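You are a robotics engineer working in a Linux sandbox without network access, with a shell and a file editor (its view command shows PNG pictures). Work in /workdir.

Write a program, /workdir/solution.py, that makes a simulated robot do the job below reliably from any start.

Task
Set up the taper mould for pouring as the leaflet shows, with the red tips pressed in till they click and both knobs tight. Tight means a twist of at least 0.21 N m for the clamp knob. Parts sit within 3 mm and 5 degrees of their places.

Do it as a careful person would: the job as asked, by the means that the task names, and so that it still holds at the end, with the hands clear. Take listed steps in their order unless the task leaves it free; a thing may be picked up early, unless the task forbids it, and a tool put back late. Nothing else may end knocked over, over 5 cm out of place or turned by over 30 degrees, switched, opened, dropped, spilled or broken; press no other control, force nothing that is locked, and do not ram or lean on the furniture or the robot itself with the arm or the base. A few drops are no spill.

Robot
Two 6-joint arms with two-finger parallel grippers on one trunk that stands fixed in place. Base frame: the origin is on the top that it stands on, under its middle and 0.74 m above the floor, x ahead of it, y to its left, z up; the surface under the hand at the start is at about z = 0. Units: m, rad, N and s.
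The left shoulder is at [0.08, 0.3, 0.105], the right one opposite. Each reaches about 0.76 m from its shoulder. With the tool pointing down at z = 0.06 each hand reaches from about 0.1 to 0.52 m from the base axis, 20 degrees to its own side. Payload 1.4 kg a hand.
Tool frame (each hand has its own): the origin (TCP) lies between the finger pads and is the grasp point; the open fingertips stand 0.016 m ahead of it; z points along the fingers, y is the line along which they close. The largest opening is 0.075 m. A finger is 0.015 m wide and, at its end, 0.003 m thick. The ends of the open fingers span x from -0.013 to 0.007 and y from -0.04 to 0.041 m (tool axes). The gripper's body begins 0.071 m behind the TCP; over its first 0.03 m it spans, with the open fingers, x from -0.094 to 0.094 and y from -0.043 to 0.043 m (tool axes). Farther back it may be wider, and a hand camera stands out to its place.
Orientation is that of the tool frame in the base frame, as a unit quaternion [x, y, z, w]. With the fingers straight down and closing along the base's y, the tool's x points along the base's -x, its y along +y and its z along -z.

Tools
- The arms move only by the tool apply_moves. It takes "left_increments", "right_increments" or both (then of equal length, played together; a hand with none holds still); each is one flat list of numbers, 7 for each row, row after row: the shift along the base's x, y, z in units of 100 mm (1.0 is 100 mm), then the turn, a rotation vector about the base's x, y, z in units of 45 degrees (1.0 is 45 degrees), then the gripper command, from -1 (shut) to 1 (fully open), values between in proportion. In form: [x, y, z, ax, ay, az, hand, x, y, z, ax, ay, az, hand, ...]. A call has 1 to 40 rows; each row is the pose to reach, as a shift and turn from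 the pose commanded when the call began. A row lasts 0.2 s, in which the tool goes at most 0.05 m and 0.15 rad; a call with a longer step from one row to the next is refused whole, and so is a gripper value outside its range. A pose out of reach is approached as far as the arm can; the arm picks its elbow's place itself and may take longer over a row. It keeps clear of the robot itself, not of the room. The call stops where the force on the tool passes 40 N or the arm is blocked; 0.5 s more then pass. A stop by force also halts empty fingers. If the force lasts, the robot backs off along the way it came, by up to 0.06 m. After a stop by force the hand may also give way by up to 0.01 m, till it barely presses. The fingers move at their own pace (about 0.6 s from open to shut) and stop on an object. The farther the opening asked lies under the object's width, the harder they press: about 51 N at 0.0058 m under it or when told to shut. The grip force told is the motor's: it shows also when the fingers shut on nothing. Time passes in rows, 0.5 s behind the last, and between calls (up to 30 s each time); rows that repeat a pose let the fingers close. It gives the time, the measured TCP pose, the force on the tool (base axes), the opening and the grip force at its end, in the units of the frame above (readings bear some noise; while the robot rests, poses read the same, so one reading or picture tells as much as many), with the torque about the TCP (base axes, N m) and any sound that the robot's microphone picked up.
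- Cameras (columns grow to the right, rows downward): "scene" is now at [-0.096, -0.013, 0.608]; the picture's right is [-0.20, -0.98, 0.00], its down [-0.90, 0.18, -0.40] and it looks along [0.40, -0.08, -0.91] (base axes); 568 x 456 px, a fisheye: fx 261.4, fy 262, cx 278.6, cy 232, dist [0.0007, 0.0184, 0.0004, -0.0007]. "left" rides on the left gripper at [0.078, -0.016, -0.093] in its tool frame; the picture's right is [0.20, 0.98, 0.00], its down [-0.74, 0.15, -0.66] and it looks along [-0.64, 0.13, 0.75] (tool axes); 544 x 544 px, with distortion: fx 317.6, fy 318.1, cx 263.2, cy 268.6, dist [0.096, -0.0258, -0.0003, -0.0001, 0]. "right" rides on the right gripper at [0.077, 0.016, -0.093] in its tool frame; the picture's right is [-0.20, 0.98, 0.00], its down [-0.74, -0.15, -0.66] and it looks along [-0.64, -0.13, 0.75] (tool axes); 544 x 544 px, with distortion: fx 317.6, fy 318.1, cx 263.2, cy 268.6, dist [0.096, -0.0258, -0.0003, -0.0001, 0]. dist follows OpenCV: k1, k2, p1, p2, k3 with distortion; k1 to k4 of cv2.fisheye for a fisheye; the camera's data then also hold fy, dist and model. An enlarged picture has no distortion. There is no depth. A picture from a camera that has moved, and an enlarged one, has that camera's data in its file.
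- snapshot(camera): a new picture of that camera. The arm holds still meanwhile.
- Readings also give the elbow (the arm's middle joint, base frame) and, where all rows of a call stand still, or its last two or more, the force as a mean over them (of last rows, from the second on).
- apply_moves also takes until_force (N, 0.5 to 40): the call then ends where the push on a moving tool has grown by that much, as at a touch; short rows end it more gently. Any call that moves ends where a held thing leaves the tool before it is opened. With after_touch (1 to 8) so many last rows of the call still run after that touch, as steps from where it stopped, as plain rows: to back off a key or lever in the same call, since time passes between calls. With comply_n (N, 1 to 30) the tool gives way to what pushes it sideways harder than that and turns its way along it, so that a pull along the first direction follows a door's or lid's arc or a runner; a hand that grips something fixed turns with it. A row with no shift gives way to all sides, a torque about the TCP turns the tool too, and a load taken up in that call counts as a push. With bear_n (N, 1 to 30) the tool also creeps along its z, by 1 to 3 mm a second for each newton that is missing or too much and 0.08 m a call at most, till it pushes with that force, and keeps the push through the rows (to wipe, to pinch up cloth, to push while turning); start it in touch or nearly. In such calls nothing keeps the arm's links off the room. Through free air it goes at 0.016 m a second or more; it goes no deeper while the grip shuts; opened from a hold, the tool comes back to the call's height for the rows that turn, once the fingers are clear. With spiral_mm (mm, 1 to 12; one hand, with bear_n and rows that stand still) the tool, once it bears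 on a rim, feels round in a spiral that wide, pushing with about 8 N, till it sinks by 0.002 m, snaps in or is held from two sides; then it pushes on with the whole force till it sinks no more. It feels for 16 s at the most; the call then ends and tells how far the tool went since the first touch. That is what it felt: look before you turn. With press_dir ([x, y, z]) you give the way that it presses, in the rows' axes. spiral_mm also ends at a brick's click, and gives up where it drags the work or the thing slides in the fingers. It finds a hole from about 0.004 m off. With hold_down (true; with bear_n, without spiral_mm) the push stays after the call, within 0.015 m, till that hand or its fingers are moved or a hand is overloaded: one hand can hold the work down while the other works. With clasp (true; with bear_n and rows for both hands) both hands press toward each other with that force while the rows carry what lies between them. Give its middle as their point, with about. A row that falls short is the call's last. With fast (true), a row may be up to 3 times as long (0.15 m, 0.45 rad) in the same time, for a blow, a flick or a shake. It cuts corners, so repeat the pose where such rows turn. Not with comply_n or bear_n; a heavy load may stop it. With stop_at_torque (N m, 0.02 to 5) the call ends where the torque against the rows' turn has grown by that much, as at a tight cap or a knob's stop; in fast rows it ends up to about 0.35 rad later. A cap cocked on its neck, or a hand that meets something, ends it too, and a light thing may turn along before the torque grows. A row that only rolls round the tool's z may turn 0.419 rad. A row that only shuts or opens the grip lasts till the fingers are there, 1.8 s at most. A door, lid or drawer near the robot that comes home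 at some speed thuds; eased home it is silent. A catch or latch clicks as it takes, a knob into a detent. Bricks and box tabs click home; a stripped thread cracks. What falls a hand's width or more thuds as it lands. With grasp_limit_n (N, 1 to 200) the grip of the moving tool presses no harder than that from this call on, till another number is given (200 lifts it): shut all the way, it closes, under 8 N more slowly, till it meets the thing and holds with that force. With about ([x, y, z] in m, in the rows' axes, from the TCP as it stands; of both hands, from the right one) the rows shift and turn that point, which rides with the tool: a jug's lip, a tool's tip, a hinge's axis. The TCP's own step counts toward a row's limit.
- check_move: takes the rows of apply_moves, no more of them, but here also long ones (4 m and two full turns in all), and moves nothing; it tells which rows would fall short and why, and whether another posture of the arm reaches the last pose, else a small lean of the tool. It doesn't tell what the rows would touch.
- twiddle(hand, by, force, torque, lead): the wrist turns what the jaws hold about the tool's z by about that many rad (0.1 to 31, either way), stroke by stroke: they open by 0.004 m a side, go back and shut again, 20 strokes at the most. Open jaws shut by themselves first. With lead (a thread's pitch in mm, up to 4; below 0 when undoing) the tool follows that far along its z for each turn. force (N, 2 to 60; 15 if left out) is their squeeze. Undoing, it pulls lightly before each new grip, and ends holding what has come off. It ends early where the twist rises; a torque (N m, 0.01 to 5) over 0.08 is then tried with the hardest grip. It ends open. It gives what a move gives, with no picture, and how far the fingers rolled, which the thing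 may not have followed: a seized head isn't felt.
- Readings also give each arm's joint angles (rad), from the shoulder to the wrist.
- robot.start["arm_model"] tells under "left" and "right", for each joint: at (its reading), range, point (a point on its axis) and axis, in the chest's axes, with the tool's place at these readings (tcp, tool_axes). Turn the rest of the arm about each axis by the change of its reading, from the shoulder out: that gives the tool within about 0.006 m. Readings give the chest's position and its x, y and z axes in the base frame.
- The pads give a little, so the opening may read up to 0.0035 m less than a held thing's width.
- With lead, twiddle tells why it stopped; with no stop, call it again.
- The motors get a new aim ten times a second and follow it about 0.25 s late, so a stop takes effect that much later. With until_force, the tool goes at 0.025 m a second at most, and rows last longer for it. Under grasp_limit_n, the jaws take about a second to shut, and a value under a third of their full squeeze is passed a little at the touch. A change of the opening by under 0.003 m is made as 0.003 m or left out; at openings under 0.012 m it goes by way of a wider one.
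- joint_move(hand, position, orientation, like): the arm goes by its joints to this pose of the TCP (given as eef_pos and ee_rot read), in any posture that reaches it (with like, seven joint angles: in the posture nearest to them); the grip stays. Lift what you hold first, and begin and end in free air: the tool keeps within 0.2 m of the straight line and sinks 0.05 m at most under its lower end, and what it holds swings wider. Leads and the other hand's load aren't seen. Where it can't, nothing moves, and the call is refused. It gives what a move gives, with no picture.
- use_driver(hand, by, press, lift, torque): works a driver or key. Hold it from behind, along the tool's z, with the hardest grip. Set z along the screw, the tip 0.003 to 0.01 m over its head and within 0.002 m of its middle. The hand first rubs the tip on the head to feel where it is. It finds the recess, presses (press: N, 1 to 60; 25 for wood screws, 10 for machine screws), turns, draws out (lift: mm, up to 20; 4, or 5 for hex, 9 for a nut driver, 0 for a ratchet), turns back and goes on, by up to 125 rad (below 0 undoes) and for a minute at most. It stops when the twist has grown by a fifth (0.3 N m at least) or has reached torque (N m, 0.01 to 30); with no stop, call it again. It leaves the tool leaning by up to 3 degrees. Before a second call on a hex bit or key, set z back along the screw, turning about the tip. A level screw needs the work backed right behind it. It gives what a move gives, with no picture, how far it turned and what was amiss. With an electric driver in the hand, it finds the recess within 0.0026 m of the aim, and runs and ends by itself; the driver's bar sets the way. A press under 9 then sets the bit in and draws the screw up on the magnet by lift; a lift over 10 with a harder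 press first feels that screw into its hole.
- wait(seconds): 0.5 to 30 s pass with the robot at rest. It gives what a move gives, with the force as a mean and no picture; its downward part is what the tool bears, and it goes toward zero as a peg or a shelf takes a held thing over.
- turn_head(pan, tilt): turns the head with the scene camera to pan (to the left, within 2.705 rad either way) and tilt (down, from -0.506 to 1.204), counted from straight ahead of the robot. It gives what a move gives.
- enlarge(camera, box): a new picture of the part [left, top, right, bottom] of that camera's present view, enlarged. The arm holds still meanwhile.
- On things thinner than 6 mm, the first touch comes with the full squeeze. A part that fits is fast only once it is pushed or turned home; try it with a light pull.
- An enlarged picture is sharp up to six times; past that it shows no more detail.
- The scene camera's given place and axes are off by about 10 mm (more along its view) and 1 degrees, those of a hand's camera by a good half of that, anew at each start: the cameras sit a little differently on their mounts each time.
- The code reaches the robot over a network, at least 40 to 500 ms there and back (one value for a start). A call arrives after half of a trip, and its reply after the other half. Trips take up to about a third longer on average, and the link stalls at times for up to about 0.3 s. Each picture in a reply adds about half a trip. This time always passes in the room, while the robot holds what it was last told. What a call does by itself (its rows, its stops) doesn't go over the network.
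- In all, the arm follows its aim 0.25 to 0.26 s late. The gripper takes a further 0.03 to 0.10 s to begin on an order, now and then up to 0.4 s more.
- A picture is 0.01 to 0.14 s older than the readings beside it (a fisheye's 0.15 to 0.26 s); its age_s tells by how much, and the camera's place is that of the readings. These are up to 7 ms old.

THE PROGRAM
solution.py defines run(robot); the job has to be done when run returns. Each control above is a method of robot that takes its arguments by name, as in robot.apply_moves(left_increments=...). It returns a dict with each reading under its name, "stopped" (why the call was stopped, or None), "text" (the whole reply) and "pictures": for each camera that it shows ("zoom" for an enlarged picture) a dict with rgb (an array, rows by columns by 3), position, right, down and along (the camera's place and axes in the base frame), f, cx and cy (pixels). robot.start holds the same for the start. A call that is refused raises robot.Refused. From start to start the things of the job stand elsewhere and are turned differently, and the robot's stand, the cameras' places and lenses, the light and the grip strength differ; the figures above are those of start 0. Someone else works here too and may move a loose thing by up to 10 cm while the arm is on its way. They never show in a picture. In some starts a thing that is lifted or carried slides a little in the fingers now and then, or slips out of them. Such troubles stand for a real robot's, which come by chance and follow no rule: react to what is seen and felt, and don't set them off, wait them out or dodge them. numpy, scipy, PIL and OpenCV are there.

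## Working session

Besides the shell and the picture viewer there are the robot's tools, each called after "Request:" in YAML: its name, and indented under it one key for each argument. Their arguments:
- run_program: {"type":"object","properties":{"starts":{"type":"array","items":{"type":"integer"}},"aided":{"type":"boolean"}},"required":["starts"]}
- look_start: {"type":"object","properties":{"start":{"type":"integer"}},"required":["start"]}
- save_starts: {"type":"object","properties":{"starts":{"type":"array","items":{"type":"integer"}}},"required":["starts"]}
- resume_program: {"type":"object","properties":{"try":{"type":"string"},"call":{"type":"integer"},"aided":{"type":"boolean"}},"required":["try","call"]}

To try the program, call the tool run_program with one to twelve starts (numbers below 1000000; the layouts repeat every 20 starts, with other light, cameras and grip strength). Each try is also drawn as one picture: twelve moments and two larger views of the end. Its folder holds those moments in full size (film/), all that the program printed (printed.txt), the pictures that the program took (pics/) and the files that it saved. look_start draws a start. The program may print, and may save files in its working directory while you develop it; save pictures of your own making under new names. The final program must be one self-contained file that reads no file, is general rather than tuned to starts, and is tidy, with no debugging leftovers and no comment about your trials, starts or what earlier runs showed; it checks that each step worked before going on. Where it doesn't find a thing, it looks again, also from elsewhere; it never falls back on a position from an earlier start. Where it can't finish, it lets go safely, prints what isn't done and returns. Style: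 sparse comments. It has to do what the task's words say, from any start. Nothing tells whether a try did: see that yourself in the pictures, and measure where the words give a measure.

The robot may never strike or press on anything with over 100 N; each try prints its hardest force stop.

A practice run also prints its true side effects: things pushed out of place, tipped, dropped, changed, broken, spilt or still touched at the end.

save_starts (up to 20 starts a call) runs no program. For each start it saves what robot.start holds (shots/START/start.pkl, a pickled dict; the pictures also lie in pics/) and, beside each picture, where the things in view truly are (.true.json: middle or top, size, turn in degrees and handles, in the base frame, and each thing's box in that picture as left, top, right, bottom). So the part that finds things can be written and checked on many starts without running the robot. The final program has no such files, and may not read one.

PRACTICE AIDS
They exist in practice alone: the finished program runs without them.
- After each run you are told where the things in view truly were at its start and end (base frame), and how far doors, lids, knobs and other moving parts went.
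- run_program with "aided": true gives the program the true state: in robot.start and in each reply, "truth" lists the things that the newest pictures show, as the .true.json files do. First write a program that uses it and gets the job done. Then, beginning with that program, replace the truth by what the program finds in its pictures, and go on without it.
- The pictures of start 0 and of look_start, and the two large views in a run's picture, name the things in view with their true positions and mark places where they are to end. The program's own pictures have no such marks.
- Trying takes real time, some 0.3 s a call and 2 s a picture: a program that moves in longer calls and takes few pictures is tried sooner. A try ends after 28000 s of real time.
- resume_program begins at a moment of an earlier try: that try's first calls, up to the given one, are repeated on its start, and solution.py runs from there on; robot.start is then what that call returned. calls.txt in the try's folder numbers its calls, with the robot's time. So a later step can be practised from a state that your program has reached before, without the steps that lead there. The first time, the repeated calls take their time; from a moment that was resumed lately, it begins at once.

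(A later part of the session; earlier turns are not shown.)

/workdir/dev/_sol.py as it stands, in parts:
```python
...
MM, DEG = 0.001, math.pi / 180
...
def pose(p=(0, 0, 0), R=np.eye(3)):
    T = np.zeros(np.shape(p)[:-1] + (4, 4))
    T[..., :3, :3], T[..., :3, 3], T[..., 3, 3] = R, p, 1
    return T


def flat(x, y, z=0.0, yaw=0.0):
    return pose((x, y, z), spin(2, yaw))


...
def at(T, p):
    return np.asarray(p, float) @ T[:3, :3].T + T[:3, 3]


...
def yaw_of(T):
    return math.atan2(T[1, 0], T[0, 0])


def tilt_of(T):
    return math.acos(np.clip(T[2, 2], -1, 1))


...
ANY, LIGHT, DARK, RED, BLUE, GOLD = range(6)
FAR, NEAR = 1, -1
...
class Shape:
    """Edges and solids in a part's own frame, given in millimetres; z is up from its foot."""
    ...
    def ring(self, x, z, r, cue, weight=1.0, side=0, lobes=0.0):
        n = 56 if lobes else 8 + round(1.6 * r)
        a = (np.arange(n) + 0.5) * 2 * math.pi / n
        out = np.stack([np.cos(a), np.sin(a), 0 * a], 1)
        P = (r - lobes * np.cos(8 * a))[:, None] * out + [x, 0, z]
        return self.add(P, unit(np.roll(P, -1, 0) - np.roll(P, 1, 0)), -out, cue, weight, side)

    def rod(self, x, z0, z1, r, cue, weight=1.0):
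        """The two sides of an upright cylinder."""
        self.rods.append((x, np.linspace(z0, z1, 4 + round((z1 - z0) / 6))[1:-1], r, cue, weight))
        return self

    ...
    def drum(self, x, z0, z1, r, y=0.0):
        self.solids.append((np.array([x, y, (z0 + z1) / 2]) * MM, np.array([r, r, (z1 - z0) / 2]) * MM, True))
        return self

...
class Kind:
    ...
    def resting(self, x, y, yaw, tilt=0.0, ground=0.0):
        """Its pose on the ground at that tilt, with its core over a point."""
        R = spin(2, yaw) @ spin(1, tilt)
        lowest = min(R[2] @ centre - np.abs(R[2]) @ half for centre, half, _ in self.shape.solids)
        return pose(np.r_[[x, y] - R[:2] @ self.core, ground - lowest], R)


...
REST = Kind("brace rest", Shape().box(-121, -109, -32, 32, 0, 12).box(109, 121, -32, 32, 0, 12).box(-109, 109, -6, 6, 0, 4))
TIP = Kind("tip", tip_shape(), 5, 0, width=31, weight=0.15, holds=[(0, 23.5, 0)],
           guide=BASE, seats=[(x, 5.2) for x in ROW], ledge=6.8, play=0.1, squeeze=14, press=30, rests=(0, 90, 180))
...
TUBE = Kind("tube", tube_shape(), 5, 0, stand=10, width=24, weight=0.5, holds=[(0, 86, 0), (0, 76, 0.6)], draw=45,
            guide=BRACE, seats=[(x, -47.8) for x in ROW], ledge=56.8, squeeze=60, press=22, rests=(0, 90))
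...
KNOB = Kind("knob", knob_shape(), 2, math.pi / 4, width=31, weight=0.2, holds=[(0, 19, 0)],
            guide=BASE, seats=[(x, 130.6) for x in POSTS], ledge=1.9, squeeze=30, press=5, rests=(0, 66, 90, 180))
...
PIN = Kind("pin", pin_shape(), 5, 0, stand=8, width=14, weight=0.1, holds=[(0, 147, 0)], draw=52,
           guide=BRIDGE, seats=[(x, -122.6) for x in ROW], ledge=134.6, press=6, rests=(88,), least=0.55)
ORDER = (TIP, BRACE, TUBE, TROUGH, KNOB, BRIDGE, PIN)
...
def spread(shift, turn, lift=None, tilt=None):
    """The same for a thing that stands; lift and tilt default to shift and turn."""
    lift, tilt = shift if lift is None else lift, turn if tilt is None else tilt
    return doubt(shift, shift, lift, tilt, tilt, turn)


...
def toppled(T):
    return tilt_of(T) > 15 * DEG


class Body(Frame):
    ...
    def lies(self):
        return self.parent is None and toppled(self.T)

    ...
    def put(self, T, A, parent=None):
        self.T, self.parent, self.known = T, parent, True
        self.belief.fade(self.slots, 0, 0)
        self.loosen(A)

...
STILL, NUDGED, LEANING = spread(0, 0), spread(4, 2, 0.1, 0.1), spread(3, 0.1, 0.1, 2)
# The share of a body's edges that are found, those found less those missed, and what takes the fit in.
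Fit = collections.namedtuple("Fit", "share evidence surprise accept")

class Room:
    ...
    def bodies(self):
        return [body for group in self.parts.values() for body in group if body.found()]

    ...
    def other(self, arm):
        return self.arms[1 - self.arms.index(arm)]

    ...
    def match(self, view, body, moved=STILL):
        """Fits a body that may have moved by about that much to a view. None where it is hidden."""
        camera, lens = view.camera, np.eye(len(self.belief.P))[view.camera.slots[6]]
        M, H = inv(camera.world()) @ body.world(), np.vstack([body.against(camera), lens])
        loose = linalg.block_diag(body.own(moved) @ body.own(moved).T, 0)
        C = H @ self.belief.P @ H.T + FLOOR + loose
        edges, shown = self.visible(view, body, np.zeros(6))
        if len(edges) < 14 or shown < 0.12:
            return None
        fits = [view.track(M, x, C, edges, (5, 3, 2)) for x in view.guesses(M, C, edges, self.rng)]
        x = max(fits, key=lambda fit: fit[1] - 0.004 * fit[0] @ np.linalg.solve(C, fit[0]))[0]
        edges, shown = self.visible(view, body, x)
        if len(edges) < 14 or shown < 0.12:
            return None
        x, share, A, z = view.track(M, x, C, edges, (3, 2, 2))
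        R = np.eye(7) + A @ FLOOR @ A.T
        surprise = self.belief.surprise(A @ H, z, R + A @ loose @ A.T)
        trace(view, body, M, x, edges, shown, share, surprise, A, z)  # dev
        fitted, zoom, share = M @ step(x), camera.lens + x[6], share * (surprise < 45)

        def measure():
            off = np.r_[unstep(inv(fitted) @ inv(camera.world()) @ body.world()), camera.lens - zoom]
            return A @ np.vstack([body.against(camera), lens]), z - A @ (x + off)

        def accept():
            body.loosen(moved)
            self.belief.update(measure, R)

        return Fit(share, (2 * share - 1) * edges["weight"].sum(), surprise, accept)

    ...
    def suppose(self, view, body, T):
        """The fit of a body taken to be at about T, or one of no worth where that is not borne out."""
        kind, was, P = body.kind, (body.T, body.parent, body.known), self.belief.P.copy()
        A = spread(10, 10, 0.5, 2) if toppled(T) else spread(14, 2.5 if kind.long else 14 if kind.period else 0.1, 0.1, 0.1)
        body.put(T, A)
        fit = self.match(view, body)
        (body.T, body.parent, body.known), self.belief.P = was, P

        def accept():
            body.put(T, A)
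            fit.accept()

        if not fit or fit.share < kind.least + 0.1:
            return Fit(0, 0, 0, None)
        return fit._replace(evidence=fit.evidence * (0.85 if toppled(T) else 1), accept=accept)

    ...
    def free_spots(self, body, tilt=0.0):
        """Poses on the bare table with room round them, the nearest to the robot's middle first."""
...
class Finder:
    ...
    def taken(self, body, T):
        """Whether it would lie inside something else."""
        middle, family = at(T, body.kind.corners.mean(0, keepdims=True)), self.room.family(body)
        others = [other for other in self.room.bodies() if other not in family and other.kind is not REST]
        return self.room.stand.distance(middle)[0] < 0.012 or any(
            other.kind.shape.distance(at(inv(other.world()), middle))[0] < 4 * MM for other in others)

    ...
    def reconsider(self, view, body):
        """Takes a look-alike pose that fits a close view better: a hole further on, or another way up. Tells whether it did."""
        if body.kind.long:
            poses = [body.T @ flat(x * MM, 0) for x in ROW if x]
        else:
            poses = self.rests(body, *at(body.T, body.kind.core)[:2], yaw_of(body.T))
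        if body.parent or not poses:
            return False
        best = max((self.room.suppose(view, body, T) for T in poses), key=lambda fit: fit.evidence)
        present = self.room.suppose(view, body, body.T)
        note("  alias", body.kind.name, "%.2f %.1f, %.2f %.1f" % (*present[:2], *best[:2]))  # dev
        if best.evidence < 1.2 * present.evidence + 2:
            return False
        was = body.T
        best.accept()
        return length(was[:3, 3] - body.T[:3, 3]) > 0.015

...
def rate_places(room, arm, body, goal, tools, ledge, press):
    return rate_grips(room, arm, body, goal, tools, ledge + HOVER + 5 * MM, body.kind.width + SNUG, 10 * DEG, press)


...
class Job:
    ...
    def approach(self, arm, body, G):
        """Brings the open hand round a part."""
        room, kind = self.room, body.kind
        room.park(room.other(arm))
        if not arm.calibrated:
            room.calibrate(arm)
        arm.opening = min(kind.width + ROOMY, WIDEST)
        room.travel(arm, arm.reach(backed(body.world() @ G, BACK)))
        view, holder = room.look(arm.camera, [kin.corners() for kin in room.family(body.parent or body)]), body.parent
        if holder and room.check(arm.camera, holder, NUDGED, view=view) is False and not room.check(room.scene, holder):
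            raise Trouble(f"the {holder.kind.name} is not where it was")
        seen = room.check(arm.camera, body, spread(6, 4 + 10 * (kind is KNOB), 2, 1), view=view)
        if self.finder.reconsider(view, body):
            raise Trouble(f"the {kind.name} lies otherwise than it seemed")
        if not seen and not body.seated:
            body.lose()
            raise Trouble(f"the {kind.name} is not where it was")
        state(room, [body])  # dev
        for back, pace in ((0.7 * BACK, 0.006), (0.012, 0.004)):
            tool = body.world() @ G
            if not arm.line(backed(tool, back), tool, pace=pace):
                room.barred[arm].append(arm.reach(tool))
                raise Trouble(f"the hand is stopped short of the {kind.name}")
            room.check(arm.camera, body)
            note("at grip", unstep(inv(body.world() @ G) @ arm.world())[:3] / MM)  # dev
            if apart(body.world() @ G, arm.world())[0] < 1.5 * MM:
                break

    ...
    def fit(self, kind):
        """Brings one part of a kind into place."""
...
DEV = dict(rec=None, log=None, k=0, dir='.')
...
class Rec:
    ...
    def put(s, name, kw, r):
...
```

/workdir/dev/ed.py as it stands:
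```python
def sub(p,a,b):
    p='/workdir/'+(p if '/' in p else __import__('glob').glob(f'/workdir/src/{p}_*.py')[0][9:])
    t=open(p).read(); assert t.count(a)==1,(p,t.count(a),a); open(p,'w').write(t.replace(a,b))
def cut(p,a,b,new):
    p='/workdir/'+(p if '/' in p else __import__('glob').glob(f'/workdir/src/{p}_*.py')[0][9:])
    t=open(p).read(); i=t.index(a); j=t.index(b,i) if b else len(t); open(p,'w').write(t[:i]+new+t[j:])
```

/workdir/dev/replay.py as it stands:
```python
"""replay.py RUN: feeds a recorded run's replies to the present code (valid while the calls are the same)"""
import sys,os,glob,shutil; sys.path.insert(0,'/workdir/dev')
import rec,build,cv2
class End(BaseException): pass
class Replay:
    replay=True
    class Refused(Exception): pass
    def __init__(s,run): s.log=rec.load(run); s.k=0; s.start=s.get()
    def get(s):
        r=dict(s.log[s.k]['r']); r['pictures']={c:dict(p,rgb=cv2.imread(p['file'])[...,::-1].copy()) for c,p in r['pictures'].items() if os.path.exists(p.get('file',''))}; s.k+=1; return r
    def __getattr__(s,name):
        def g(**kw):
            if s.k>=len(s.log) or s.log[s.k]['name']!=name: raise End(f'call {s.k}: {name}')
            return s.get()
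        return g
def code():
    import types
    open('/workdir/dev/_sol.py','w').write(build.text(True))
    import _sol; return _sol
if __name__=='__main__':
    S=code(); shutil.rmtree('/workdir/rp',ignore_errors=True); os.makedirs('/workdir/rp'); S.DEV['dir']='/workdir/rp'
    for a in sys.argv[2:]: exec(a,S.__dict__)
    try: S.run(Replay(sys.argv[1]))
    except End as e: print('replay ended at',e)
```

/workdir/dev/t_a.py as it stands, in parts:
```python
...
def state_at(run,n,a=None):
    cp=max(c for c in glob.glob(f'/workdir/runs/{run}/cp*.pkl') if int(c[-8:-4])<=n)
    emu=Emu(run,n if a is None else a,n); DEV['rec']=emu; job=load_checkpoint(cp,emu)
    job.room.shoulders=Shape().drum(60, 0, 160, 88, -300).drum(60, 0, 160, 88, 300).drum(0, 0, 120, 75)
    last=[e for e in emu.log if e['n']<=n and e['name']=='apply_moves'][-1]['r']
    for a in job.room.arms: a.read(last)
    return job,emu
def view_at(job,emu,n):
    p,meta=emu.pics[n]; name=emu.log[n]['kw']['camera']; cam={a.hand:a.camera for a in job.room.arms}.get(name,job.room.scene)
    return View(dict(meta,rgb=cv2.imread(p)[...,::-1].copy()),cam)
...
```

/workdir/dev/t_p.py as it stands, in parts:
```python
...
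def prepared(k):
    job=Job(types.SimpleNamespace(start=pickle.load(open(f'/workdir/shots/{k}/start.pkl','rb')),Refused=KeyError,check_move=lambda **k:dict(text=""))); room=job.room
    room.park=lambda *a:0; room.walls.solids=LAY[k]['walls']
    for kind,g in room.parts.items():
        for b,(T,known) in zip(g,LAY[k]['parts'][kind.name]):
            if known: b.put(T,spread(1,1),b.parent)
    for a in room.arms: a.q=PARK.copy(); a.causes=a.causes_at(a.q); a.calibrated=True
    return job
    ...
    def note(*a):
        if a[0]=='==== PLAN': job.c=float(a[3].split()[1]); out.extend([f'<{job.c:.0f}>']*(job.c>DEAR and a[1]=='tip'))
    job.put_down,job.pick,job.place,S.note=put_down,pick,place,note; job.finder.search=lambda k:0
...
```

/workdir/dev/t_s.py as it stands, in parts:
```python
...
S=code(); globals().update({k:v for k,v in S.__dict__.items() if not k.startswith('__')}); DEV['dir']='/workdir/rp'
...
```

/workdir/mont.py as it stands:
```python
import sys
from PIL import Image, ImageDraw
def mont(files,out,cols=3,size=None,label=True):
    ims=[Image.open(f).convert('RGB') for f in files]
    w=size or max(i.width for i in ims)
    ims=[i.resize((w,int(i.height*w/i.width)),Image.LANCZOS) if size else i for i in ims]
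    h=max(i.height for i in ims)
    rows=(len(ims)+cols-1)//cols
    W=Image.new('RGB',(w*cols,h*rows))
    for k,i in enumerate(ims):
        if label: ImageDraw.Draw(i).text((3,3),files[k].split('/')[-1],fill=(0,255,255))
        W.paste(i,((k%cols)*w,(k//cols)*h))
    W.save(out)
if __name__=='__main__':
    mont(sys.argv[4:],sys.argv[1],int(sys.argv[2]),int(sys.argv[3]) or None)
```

```bash
cd /workdir/dev; cat > y.py <<'E'
from t_a import *
def shape(a,b):
    s = Shape().drum(0, 12, 23, 15.3).drum(0, 23, 24.5, 13.5).drum(0, 0, 12, 9.9)
    s.rod(0, 12, 23, 16.06, DARK, 1 if a<.5 else .4).rod(0, 0, 12, 9.94, DARK).ring(0, 0, 9.94, DARK, 0.7, NEAR)
    s.ring(0, 25, 14.3, DARK, 1, FAR, 0.69).ring(0, 25, 14.3, ANY, a, NEAR, 0.69)
    return s.ring(0, 12, 15.8, DARK, b, NEAR, 0.61)
run='033_start50'; KNOB.shape=shape(.25,.4); S.note=lambda *a: print(*a); DEV['k']=0
for n in (890,907):
    job,emu=state_at(run,n,621); room=job.room; body=job.part; body.strayed=True; v=view_at(job,emu,n)
    for yaw in (-120,-110): room.suppose(v,body,KNOB.resting(.118,-.082,yaw*DEG,66*DEG))
E
python3 y.py; cd ..; python3 mont.py rp/m.png 4 430 rp/see000[1-4].jpg; cat dev/p1.txt
```

```text
  see#1 left knob n=76 shown=1.00 share=0.51 chi=2 [2.9 2.5 5.6] [ 7.  -1.6 -3.1]
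  see#2 left knob n=76 shown=1.00 share=0.35 chi=3 [3.3 3.8 6.9] [14.2 -0.6 -6.3]
  see#3 right knob n=99 shown=1.00 share=0.35 chi=1 [ 0.7  1.1 -0.1] [ 1.7 -1.6 -0.1]
  see#4 right knob n=101 shown=1.00 share=0.40 chi=1 [-0.2  4.2 -1.7] [ 3.  -1.9 -0.8]
19 TIP l20 l10 l10 l10 l10 BRA l30@-90,14 TUB l30 l30 l20 l20 l20 TRO l30@60,23 KNO l20 l30 BRI l20@88,12(18) PIN l54(8) l54(8) l54(8) l54(8) l54(8) 9s
10 TIP l10 l20 l10 l10 l10 BRA l30@-90,14 TUB l30 l20 l20 l20 l20 TRO l10@60,23 KNO l20(7) l30 BRI RELAY[bridge l [0.16 0.32]] l20@88,12(18) PIN l63(12) l63(12) l63(11) l63(10) r63(8) 53s
0 TIP l20 <9> RELAY[tip r [ 0.16 -0.04]] r20 r10 r10 r10 BRA r10@-90,14 TUB l30 r30 r30 r30 r20(6) TRO l38@40,23 KNO r30 r30 BRI r20@22,12(14) PIN r46(10) r38(10) r63(12) r46(13) r46(14) 22s
16 TIP l10 l10 l10 l10 r10 BRA r30@30,14 TUB l20 l20 l20 l30 l30 TRO l38@0,23(8) KNO l30 r30 BRI l30@66,12(16) PIN l63(7) r54(7) r54(7) r54(6) r54(6) 11s
5 TIP r10 <12> RELAY[tip l [ 0.2  -0.12]] r10 r10 r10 r10(6) BRA r20@-90,14 TUB l30 r38 r30 r30 r30 TRO l38@60,23 KNO r20 r30 BRI r20@22,12(14) PIN r46(8) r63(8) r63(8) r63(9) r63(10) 22s
13 TIP l20 l10 l10 l10 l30(6) BRA r30@30,14 TUB l20 l20 l20 l20 l30 TRO l30@0,23 KNO l30 RELAY[knob r [ 0.16 -0.12]] l38 BRI l20@0,12(12) PIN r54(7) r54(7) r54(6) r54(6) r54 23s
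2 TIP l10 l20 l10 l10 <10> RELAY[tip l [ 0.16 -0.  ]] r10 BRA r30@-60,14 TUB l20 l20 l30 l30 l30 TRO l30@0,23 KNO l38 r30 BRI l30@0,12(13) PIN l54(8) r63(7) r54(7) r54(6) r54(6) 20s
```

View /workdir/rp/m.png

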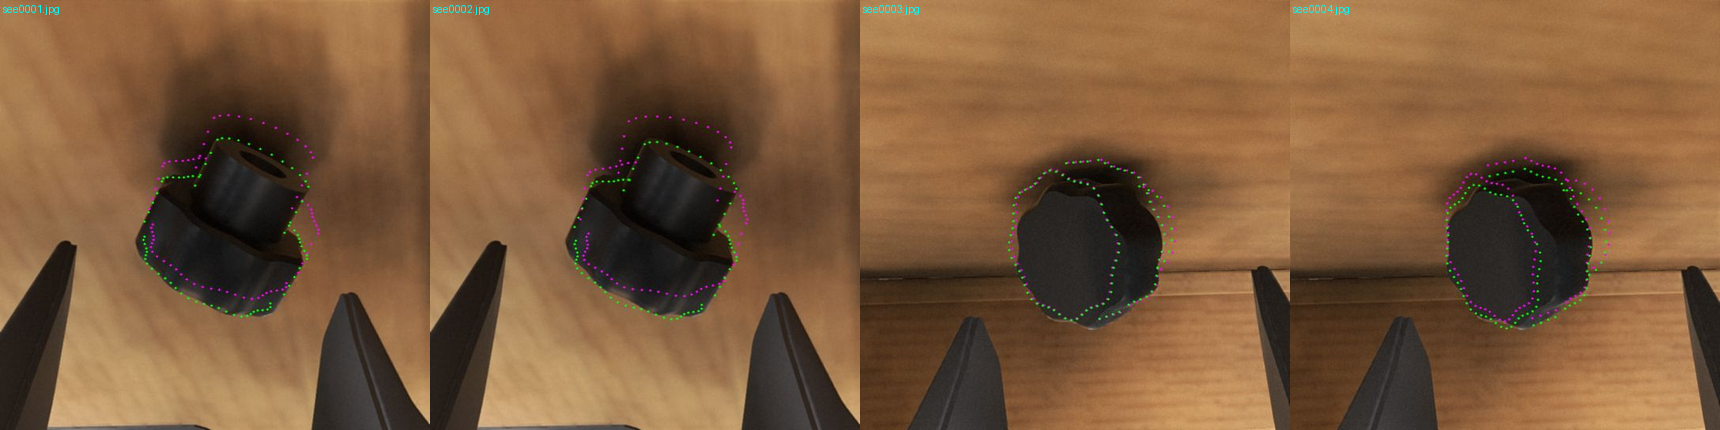

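```bash
cd /workdir/dev; python3 - <<'E'
from ed import *
sub('5','''# The share of a body's edges that are found, those found less those missed, and what takes the fit in.
Fit = collections.namedtuple("Fit", "share evidence surprise accept")''','''# share: how many of the edges in view are found; evidence: those found less those missed; accept takes the fit in.
Fit = collections.namedtuple("Fit", "share evidence shown surprise accept")''')
sub('5','.sum(), surprise, accept)','.sum(), shown, surprise, accept)')
sub('5','''        if not fit or fit.share < kind.least + 0.1:
            return Fit(0, 0, 0, None)''','''        if not fit or fit.share < kind.least + (0.05 if toppled(T) else 0.1) or toppled(T) and fit.shown < 0.7:
            return Fit(0, 0, 0, 0, None)''')
sub('6','if best.evidence < 1.2 * present.evidence + 2:','if best.share < 0.68 or best.evidence < 1.2 * present.evidence + 2:')
sub('6','[0] < 4 * MM for other in others)','[0] < margin for other in others)')
sub('6','''        others = [other for other in self.room.bodies() if other not in family and other.kind is not REST]
''','''        others = [other for other in self.room.bodies() if other not in family and other.kind is not REST]
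        margin = max(0.25 * body.kind.width, 4 * MM)
''')
sub('7','(kind is KNOB), 2, 1), view=view)','(kind is KNOB), 2, 1), view=view, stricter=-0.12 * body.lies())')
E
cat > t_pl.py <<'E'
"""the planner on fallen parts"""
from t_p import *
rng=np.random.default_rng(int(sys.argv[1]))
for trial in range(int(sys.argv[2])):
    k=int(rng.integers(20)); job=prepared(k); room=job.room; out=[]; t=time.time()
    kind,tilt=[(TIP,90),(TUBE,90),(PIN,88),(TIP,180),(KNOB,66),(TUBE,90),(PIN,88),(KNOB,90),(KNOB,180)][trial%9]
    for kk in ORDER[:ORDER.index(kind)+1]:
        g=room.parts[kk.guide][0]; free=int(rng.integers(kk.count))
        for i,(b,s) in enumerate(zip(room.parts[kk],kk.seats)):
            if kk is kind and i==free: body=b
            else: b.put(pose(s),spread(1,1),g); b.seated=True
    spots=room.free_spots(body,tilt*DEG); T=spots[rng.integers(len(spots))]; body.put(T,spread(1,1)); body.strayed=True
    def put_down(arm,spot):
        tl=tilt_of(spot)/DEG; out.append(f'RELAY[{arm.hand[0]} lean {180-tilt_of(job.G)/DEG:.0f} to {spot[:2,3]} tilt {tl:.0f} yaw {yaw_of(spot)/DEG:.0f}]')
        G=job.G; level=flat(0,0,0,math.atan2(G[0,1],G[1,1]))@G
        if toppled(spot) and rate_places(room,arm,body,spot,[level],0,0)[0][0]==math.inf: out.append('LAYFAIL')
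        xy=at(spot,kind.core)[:2]; body.put(kind.resting(*xy,math.atan2(spot[1,1],spot[0,1])-math.pi/2,0 if tl<40 else 90*DEG if tl>100 else tl*DEG),spread(1,1))
    def pick(arm,body,G,draw): job.G=G
    def place(arm,guide,seat): out.append(f'{arm.hand[0]}{180-tilt_of(job.G)/DEG:.0f}({job.c:.0f})'); body.seated=True
    def note(*a):
        if a[0]=='==== PLAN': job.c=float(a[3].split()[1]); out.append(f'<{job.c:.0f}>')
    job.put_down,job.pick,job.place,S.note=put_down,pick,place,note; job.finder.search=lambda k:0
    for _ in range(4):
        if not body.seated:
            try: job.fit(kind)
            except Trouble as e: out.append('**X**'); break
    print(k,kind.name,tilt,T[:2,3],round(math.atan2(T[1,1],T[0,1])/DEG-90),*out,'%.0fs'%(time.time()-t),flush=True)
E
python3 -c "import replay; replay.code()"; (timeout 560 python3 t_pl.py 1 18 > l1.txt 2>&1 & sleep 4; timeout 560 python3 t_pl.py 2 18 > l2.txt 2>&1; wait); cat l1.txt l2.txt
```

```text
9 tip 90 [ 0.29 -0.28] -180 <inf> RELAY[r lean 55 to [ 0.24 -0.24] tilt 24 yaw -60] <4> r10(4) 39s
19 tube 90 [ 0.46 -0.2 ] -240 <18> r80(18) 28s
18 pin 88 [0.36 0.18] 90 <15> l66(15) 1s
16 tip 180 [ 0.12 -0.08] -150 <inf> RELAY[l lean 158 to [ 0.17 -0.03] tilt 114 yaw 60] <inf> RELAY[r lean 55 to [0.12 0.08] tilt 24 yaw 150] <4> l10(4) 45s
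12 knob 66 [0.17 0.31] -240 <16> l36(16) 2s
15 tube 90 [0.28 0.3 ] -150 <28> RELAY[l lean 70 to [ 0.22 -0.2 ] tilt 90 yaw 120] <24> r80(24) 39s
6 pin 88 [ 0.23 -0.12] -120 <inf> RELAY[l lean 123 to [0.14 0.2 ] tilt 88 yaw 0] <11> l78(11) 11s
9 knob 90 [ 0.19 -0.18] -60 <9> r80(9) 2s
18 knob 180 [ 0.2  -0.08] -60 <inf> RELAY[l lean 158 to [0.35 0.27] tilt 114 yaw -120] <inf> **X** 70s
15 tip 90 [ 0.27 -0.16] 0 <inf> **X** 61s
9 tube 90 [0.18 0.36] -60 <20> l68(20) 31s
14 pin 88 [ 0.1  -0.16] 0 <inf> RELAY[r lean 108 to [ 0.23 -0.2 ] tilt 88 yaw 120] <13> r78(13) 6s
18 tip 180 [ 0.28 -0.32] -60 <inf> RELAY[r lean 158 to [ 0.2  -0.13] tilt 114 yaw -90] <inf> **X** 73s
3 knob 66 [ 0.33 -0.19] -150 <inf> RELAY[r lean 31 to [ 0.16 -0.12] tilt 0 yaw 0] <2> l30(2) 10s
5 tube 90 [ 0.08 -0.14] 30 <inf> RELAY[r lean 110 to [0.16 0.1 ] tilt 90 yaw 30] <33> l80(33) 38s
9 pin 88 [ 0.27 -0.4 ] -240 <13> r78(13) 1s
8 knob 90 [ 0.22 -0.31] -150 <inf> RELAY[r lean 55 to [ 0.28 -0.25] tilt 24 yaw 90] <2> l38(2) 12s
9 knob 180 [0.16 0.24] -210 <inf> RELAY[l lean 158 to [ 0.23 -0.27] tilt 114 yaw 120] <inf> **X** 39s
16 tip 90 [ 0.17 -0.  ] -180 <inf> **X** 58s
5 tube 90 [0.17 0.16] -180 <19> l68(19) 33s
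1 pin 88 [0.47 0.44] -120 <13> l78(13) 1s
3 tip 180 [ 0.24 -0.08] -30 <inf> RELAY[l lean 158 to [ 0.13 -0.07] tilt 114 yaw 60] <inf> RELAY[r lean 55 to [ 0.16 -0.08] tilt 24 yaw 120] <4> l10(4) 38s
11 knob 66 [0.14 0.12] -180 <4> l71(4) 2s
11 tube 90 [0.16 0.26] -30 <inf> RELAY[l lean 95 to [0.22 0.24] tilt 90 yaw -120] <20> l68(20) 35s
8 pin 88 [ 0.23 -0.12] -240 <12> r78(12) 1s
12 knob 90 [0.29 0.26] -240 <6> l60(6) 2s
7 knob 180 [ 0.16 -0.16] 60 <inf> RELAY[r lean 158 to [ 0.31 -0.25] tilt 114 yaw -120] <6> r68(6) 18s
6 tip 90 [0.16 0.19] 90 <43> RELAY[l lean 55 to [0.24 0.16] tilt 24 yaw -120] <4> l10(4) 12s
13 tube 90 [ 0.24 -0.29] 90 <inf> RELAY[r lean 95 to [ 0.28 -0.27] tilt 90 yaw -90] <20> r68(20) 37s
19 pin 88 [ 0.2  -0.21] -30 <13> r93(13) 1s
11 tip 180 [0.16 0.24] 90 <inf> RELAY[l lean 158 to [0.17 0.13] tilt 114 yaw 60] <inf> RELAY[l lean 68 to [0.12 0.04] tilt 24 yaw -150] <4> r10(4) 49s
2 knob 66 [ 0.13 -0.07] -150 <4> l71(4) 2s
8 tube 90 [ 0.28 -0.29] 90 <inf> RELAY[r lean 125 to [0.24 0.19] tilt 90 yaw 90] <22> l80(22) 40s
9 pin 88 [ 0.44 -0.06] 90 <13> l66(13) 1s
11 knob 90 [0.22 0.2 ] -180 <11> l68(11) 2s
17 knob 180 [0.2  0.32] 0 <inf> RELAY[l lean 158 to [0.44 0.14] tilt 114 yaw 90] <inf> RELAY[r lean 55 to [ 0.24 -0.31] tilt 24 yaw -90] <2> r30(2) 42s
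```

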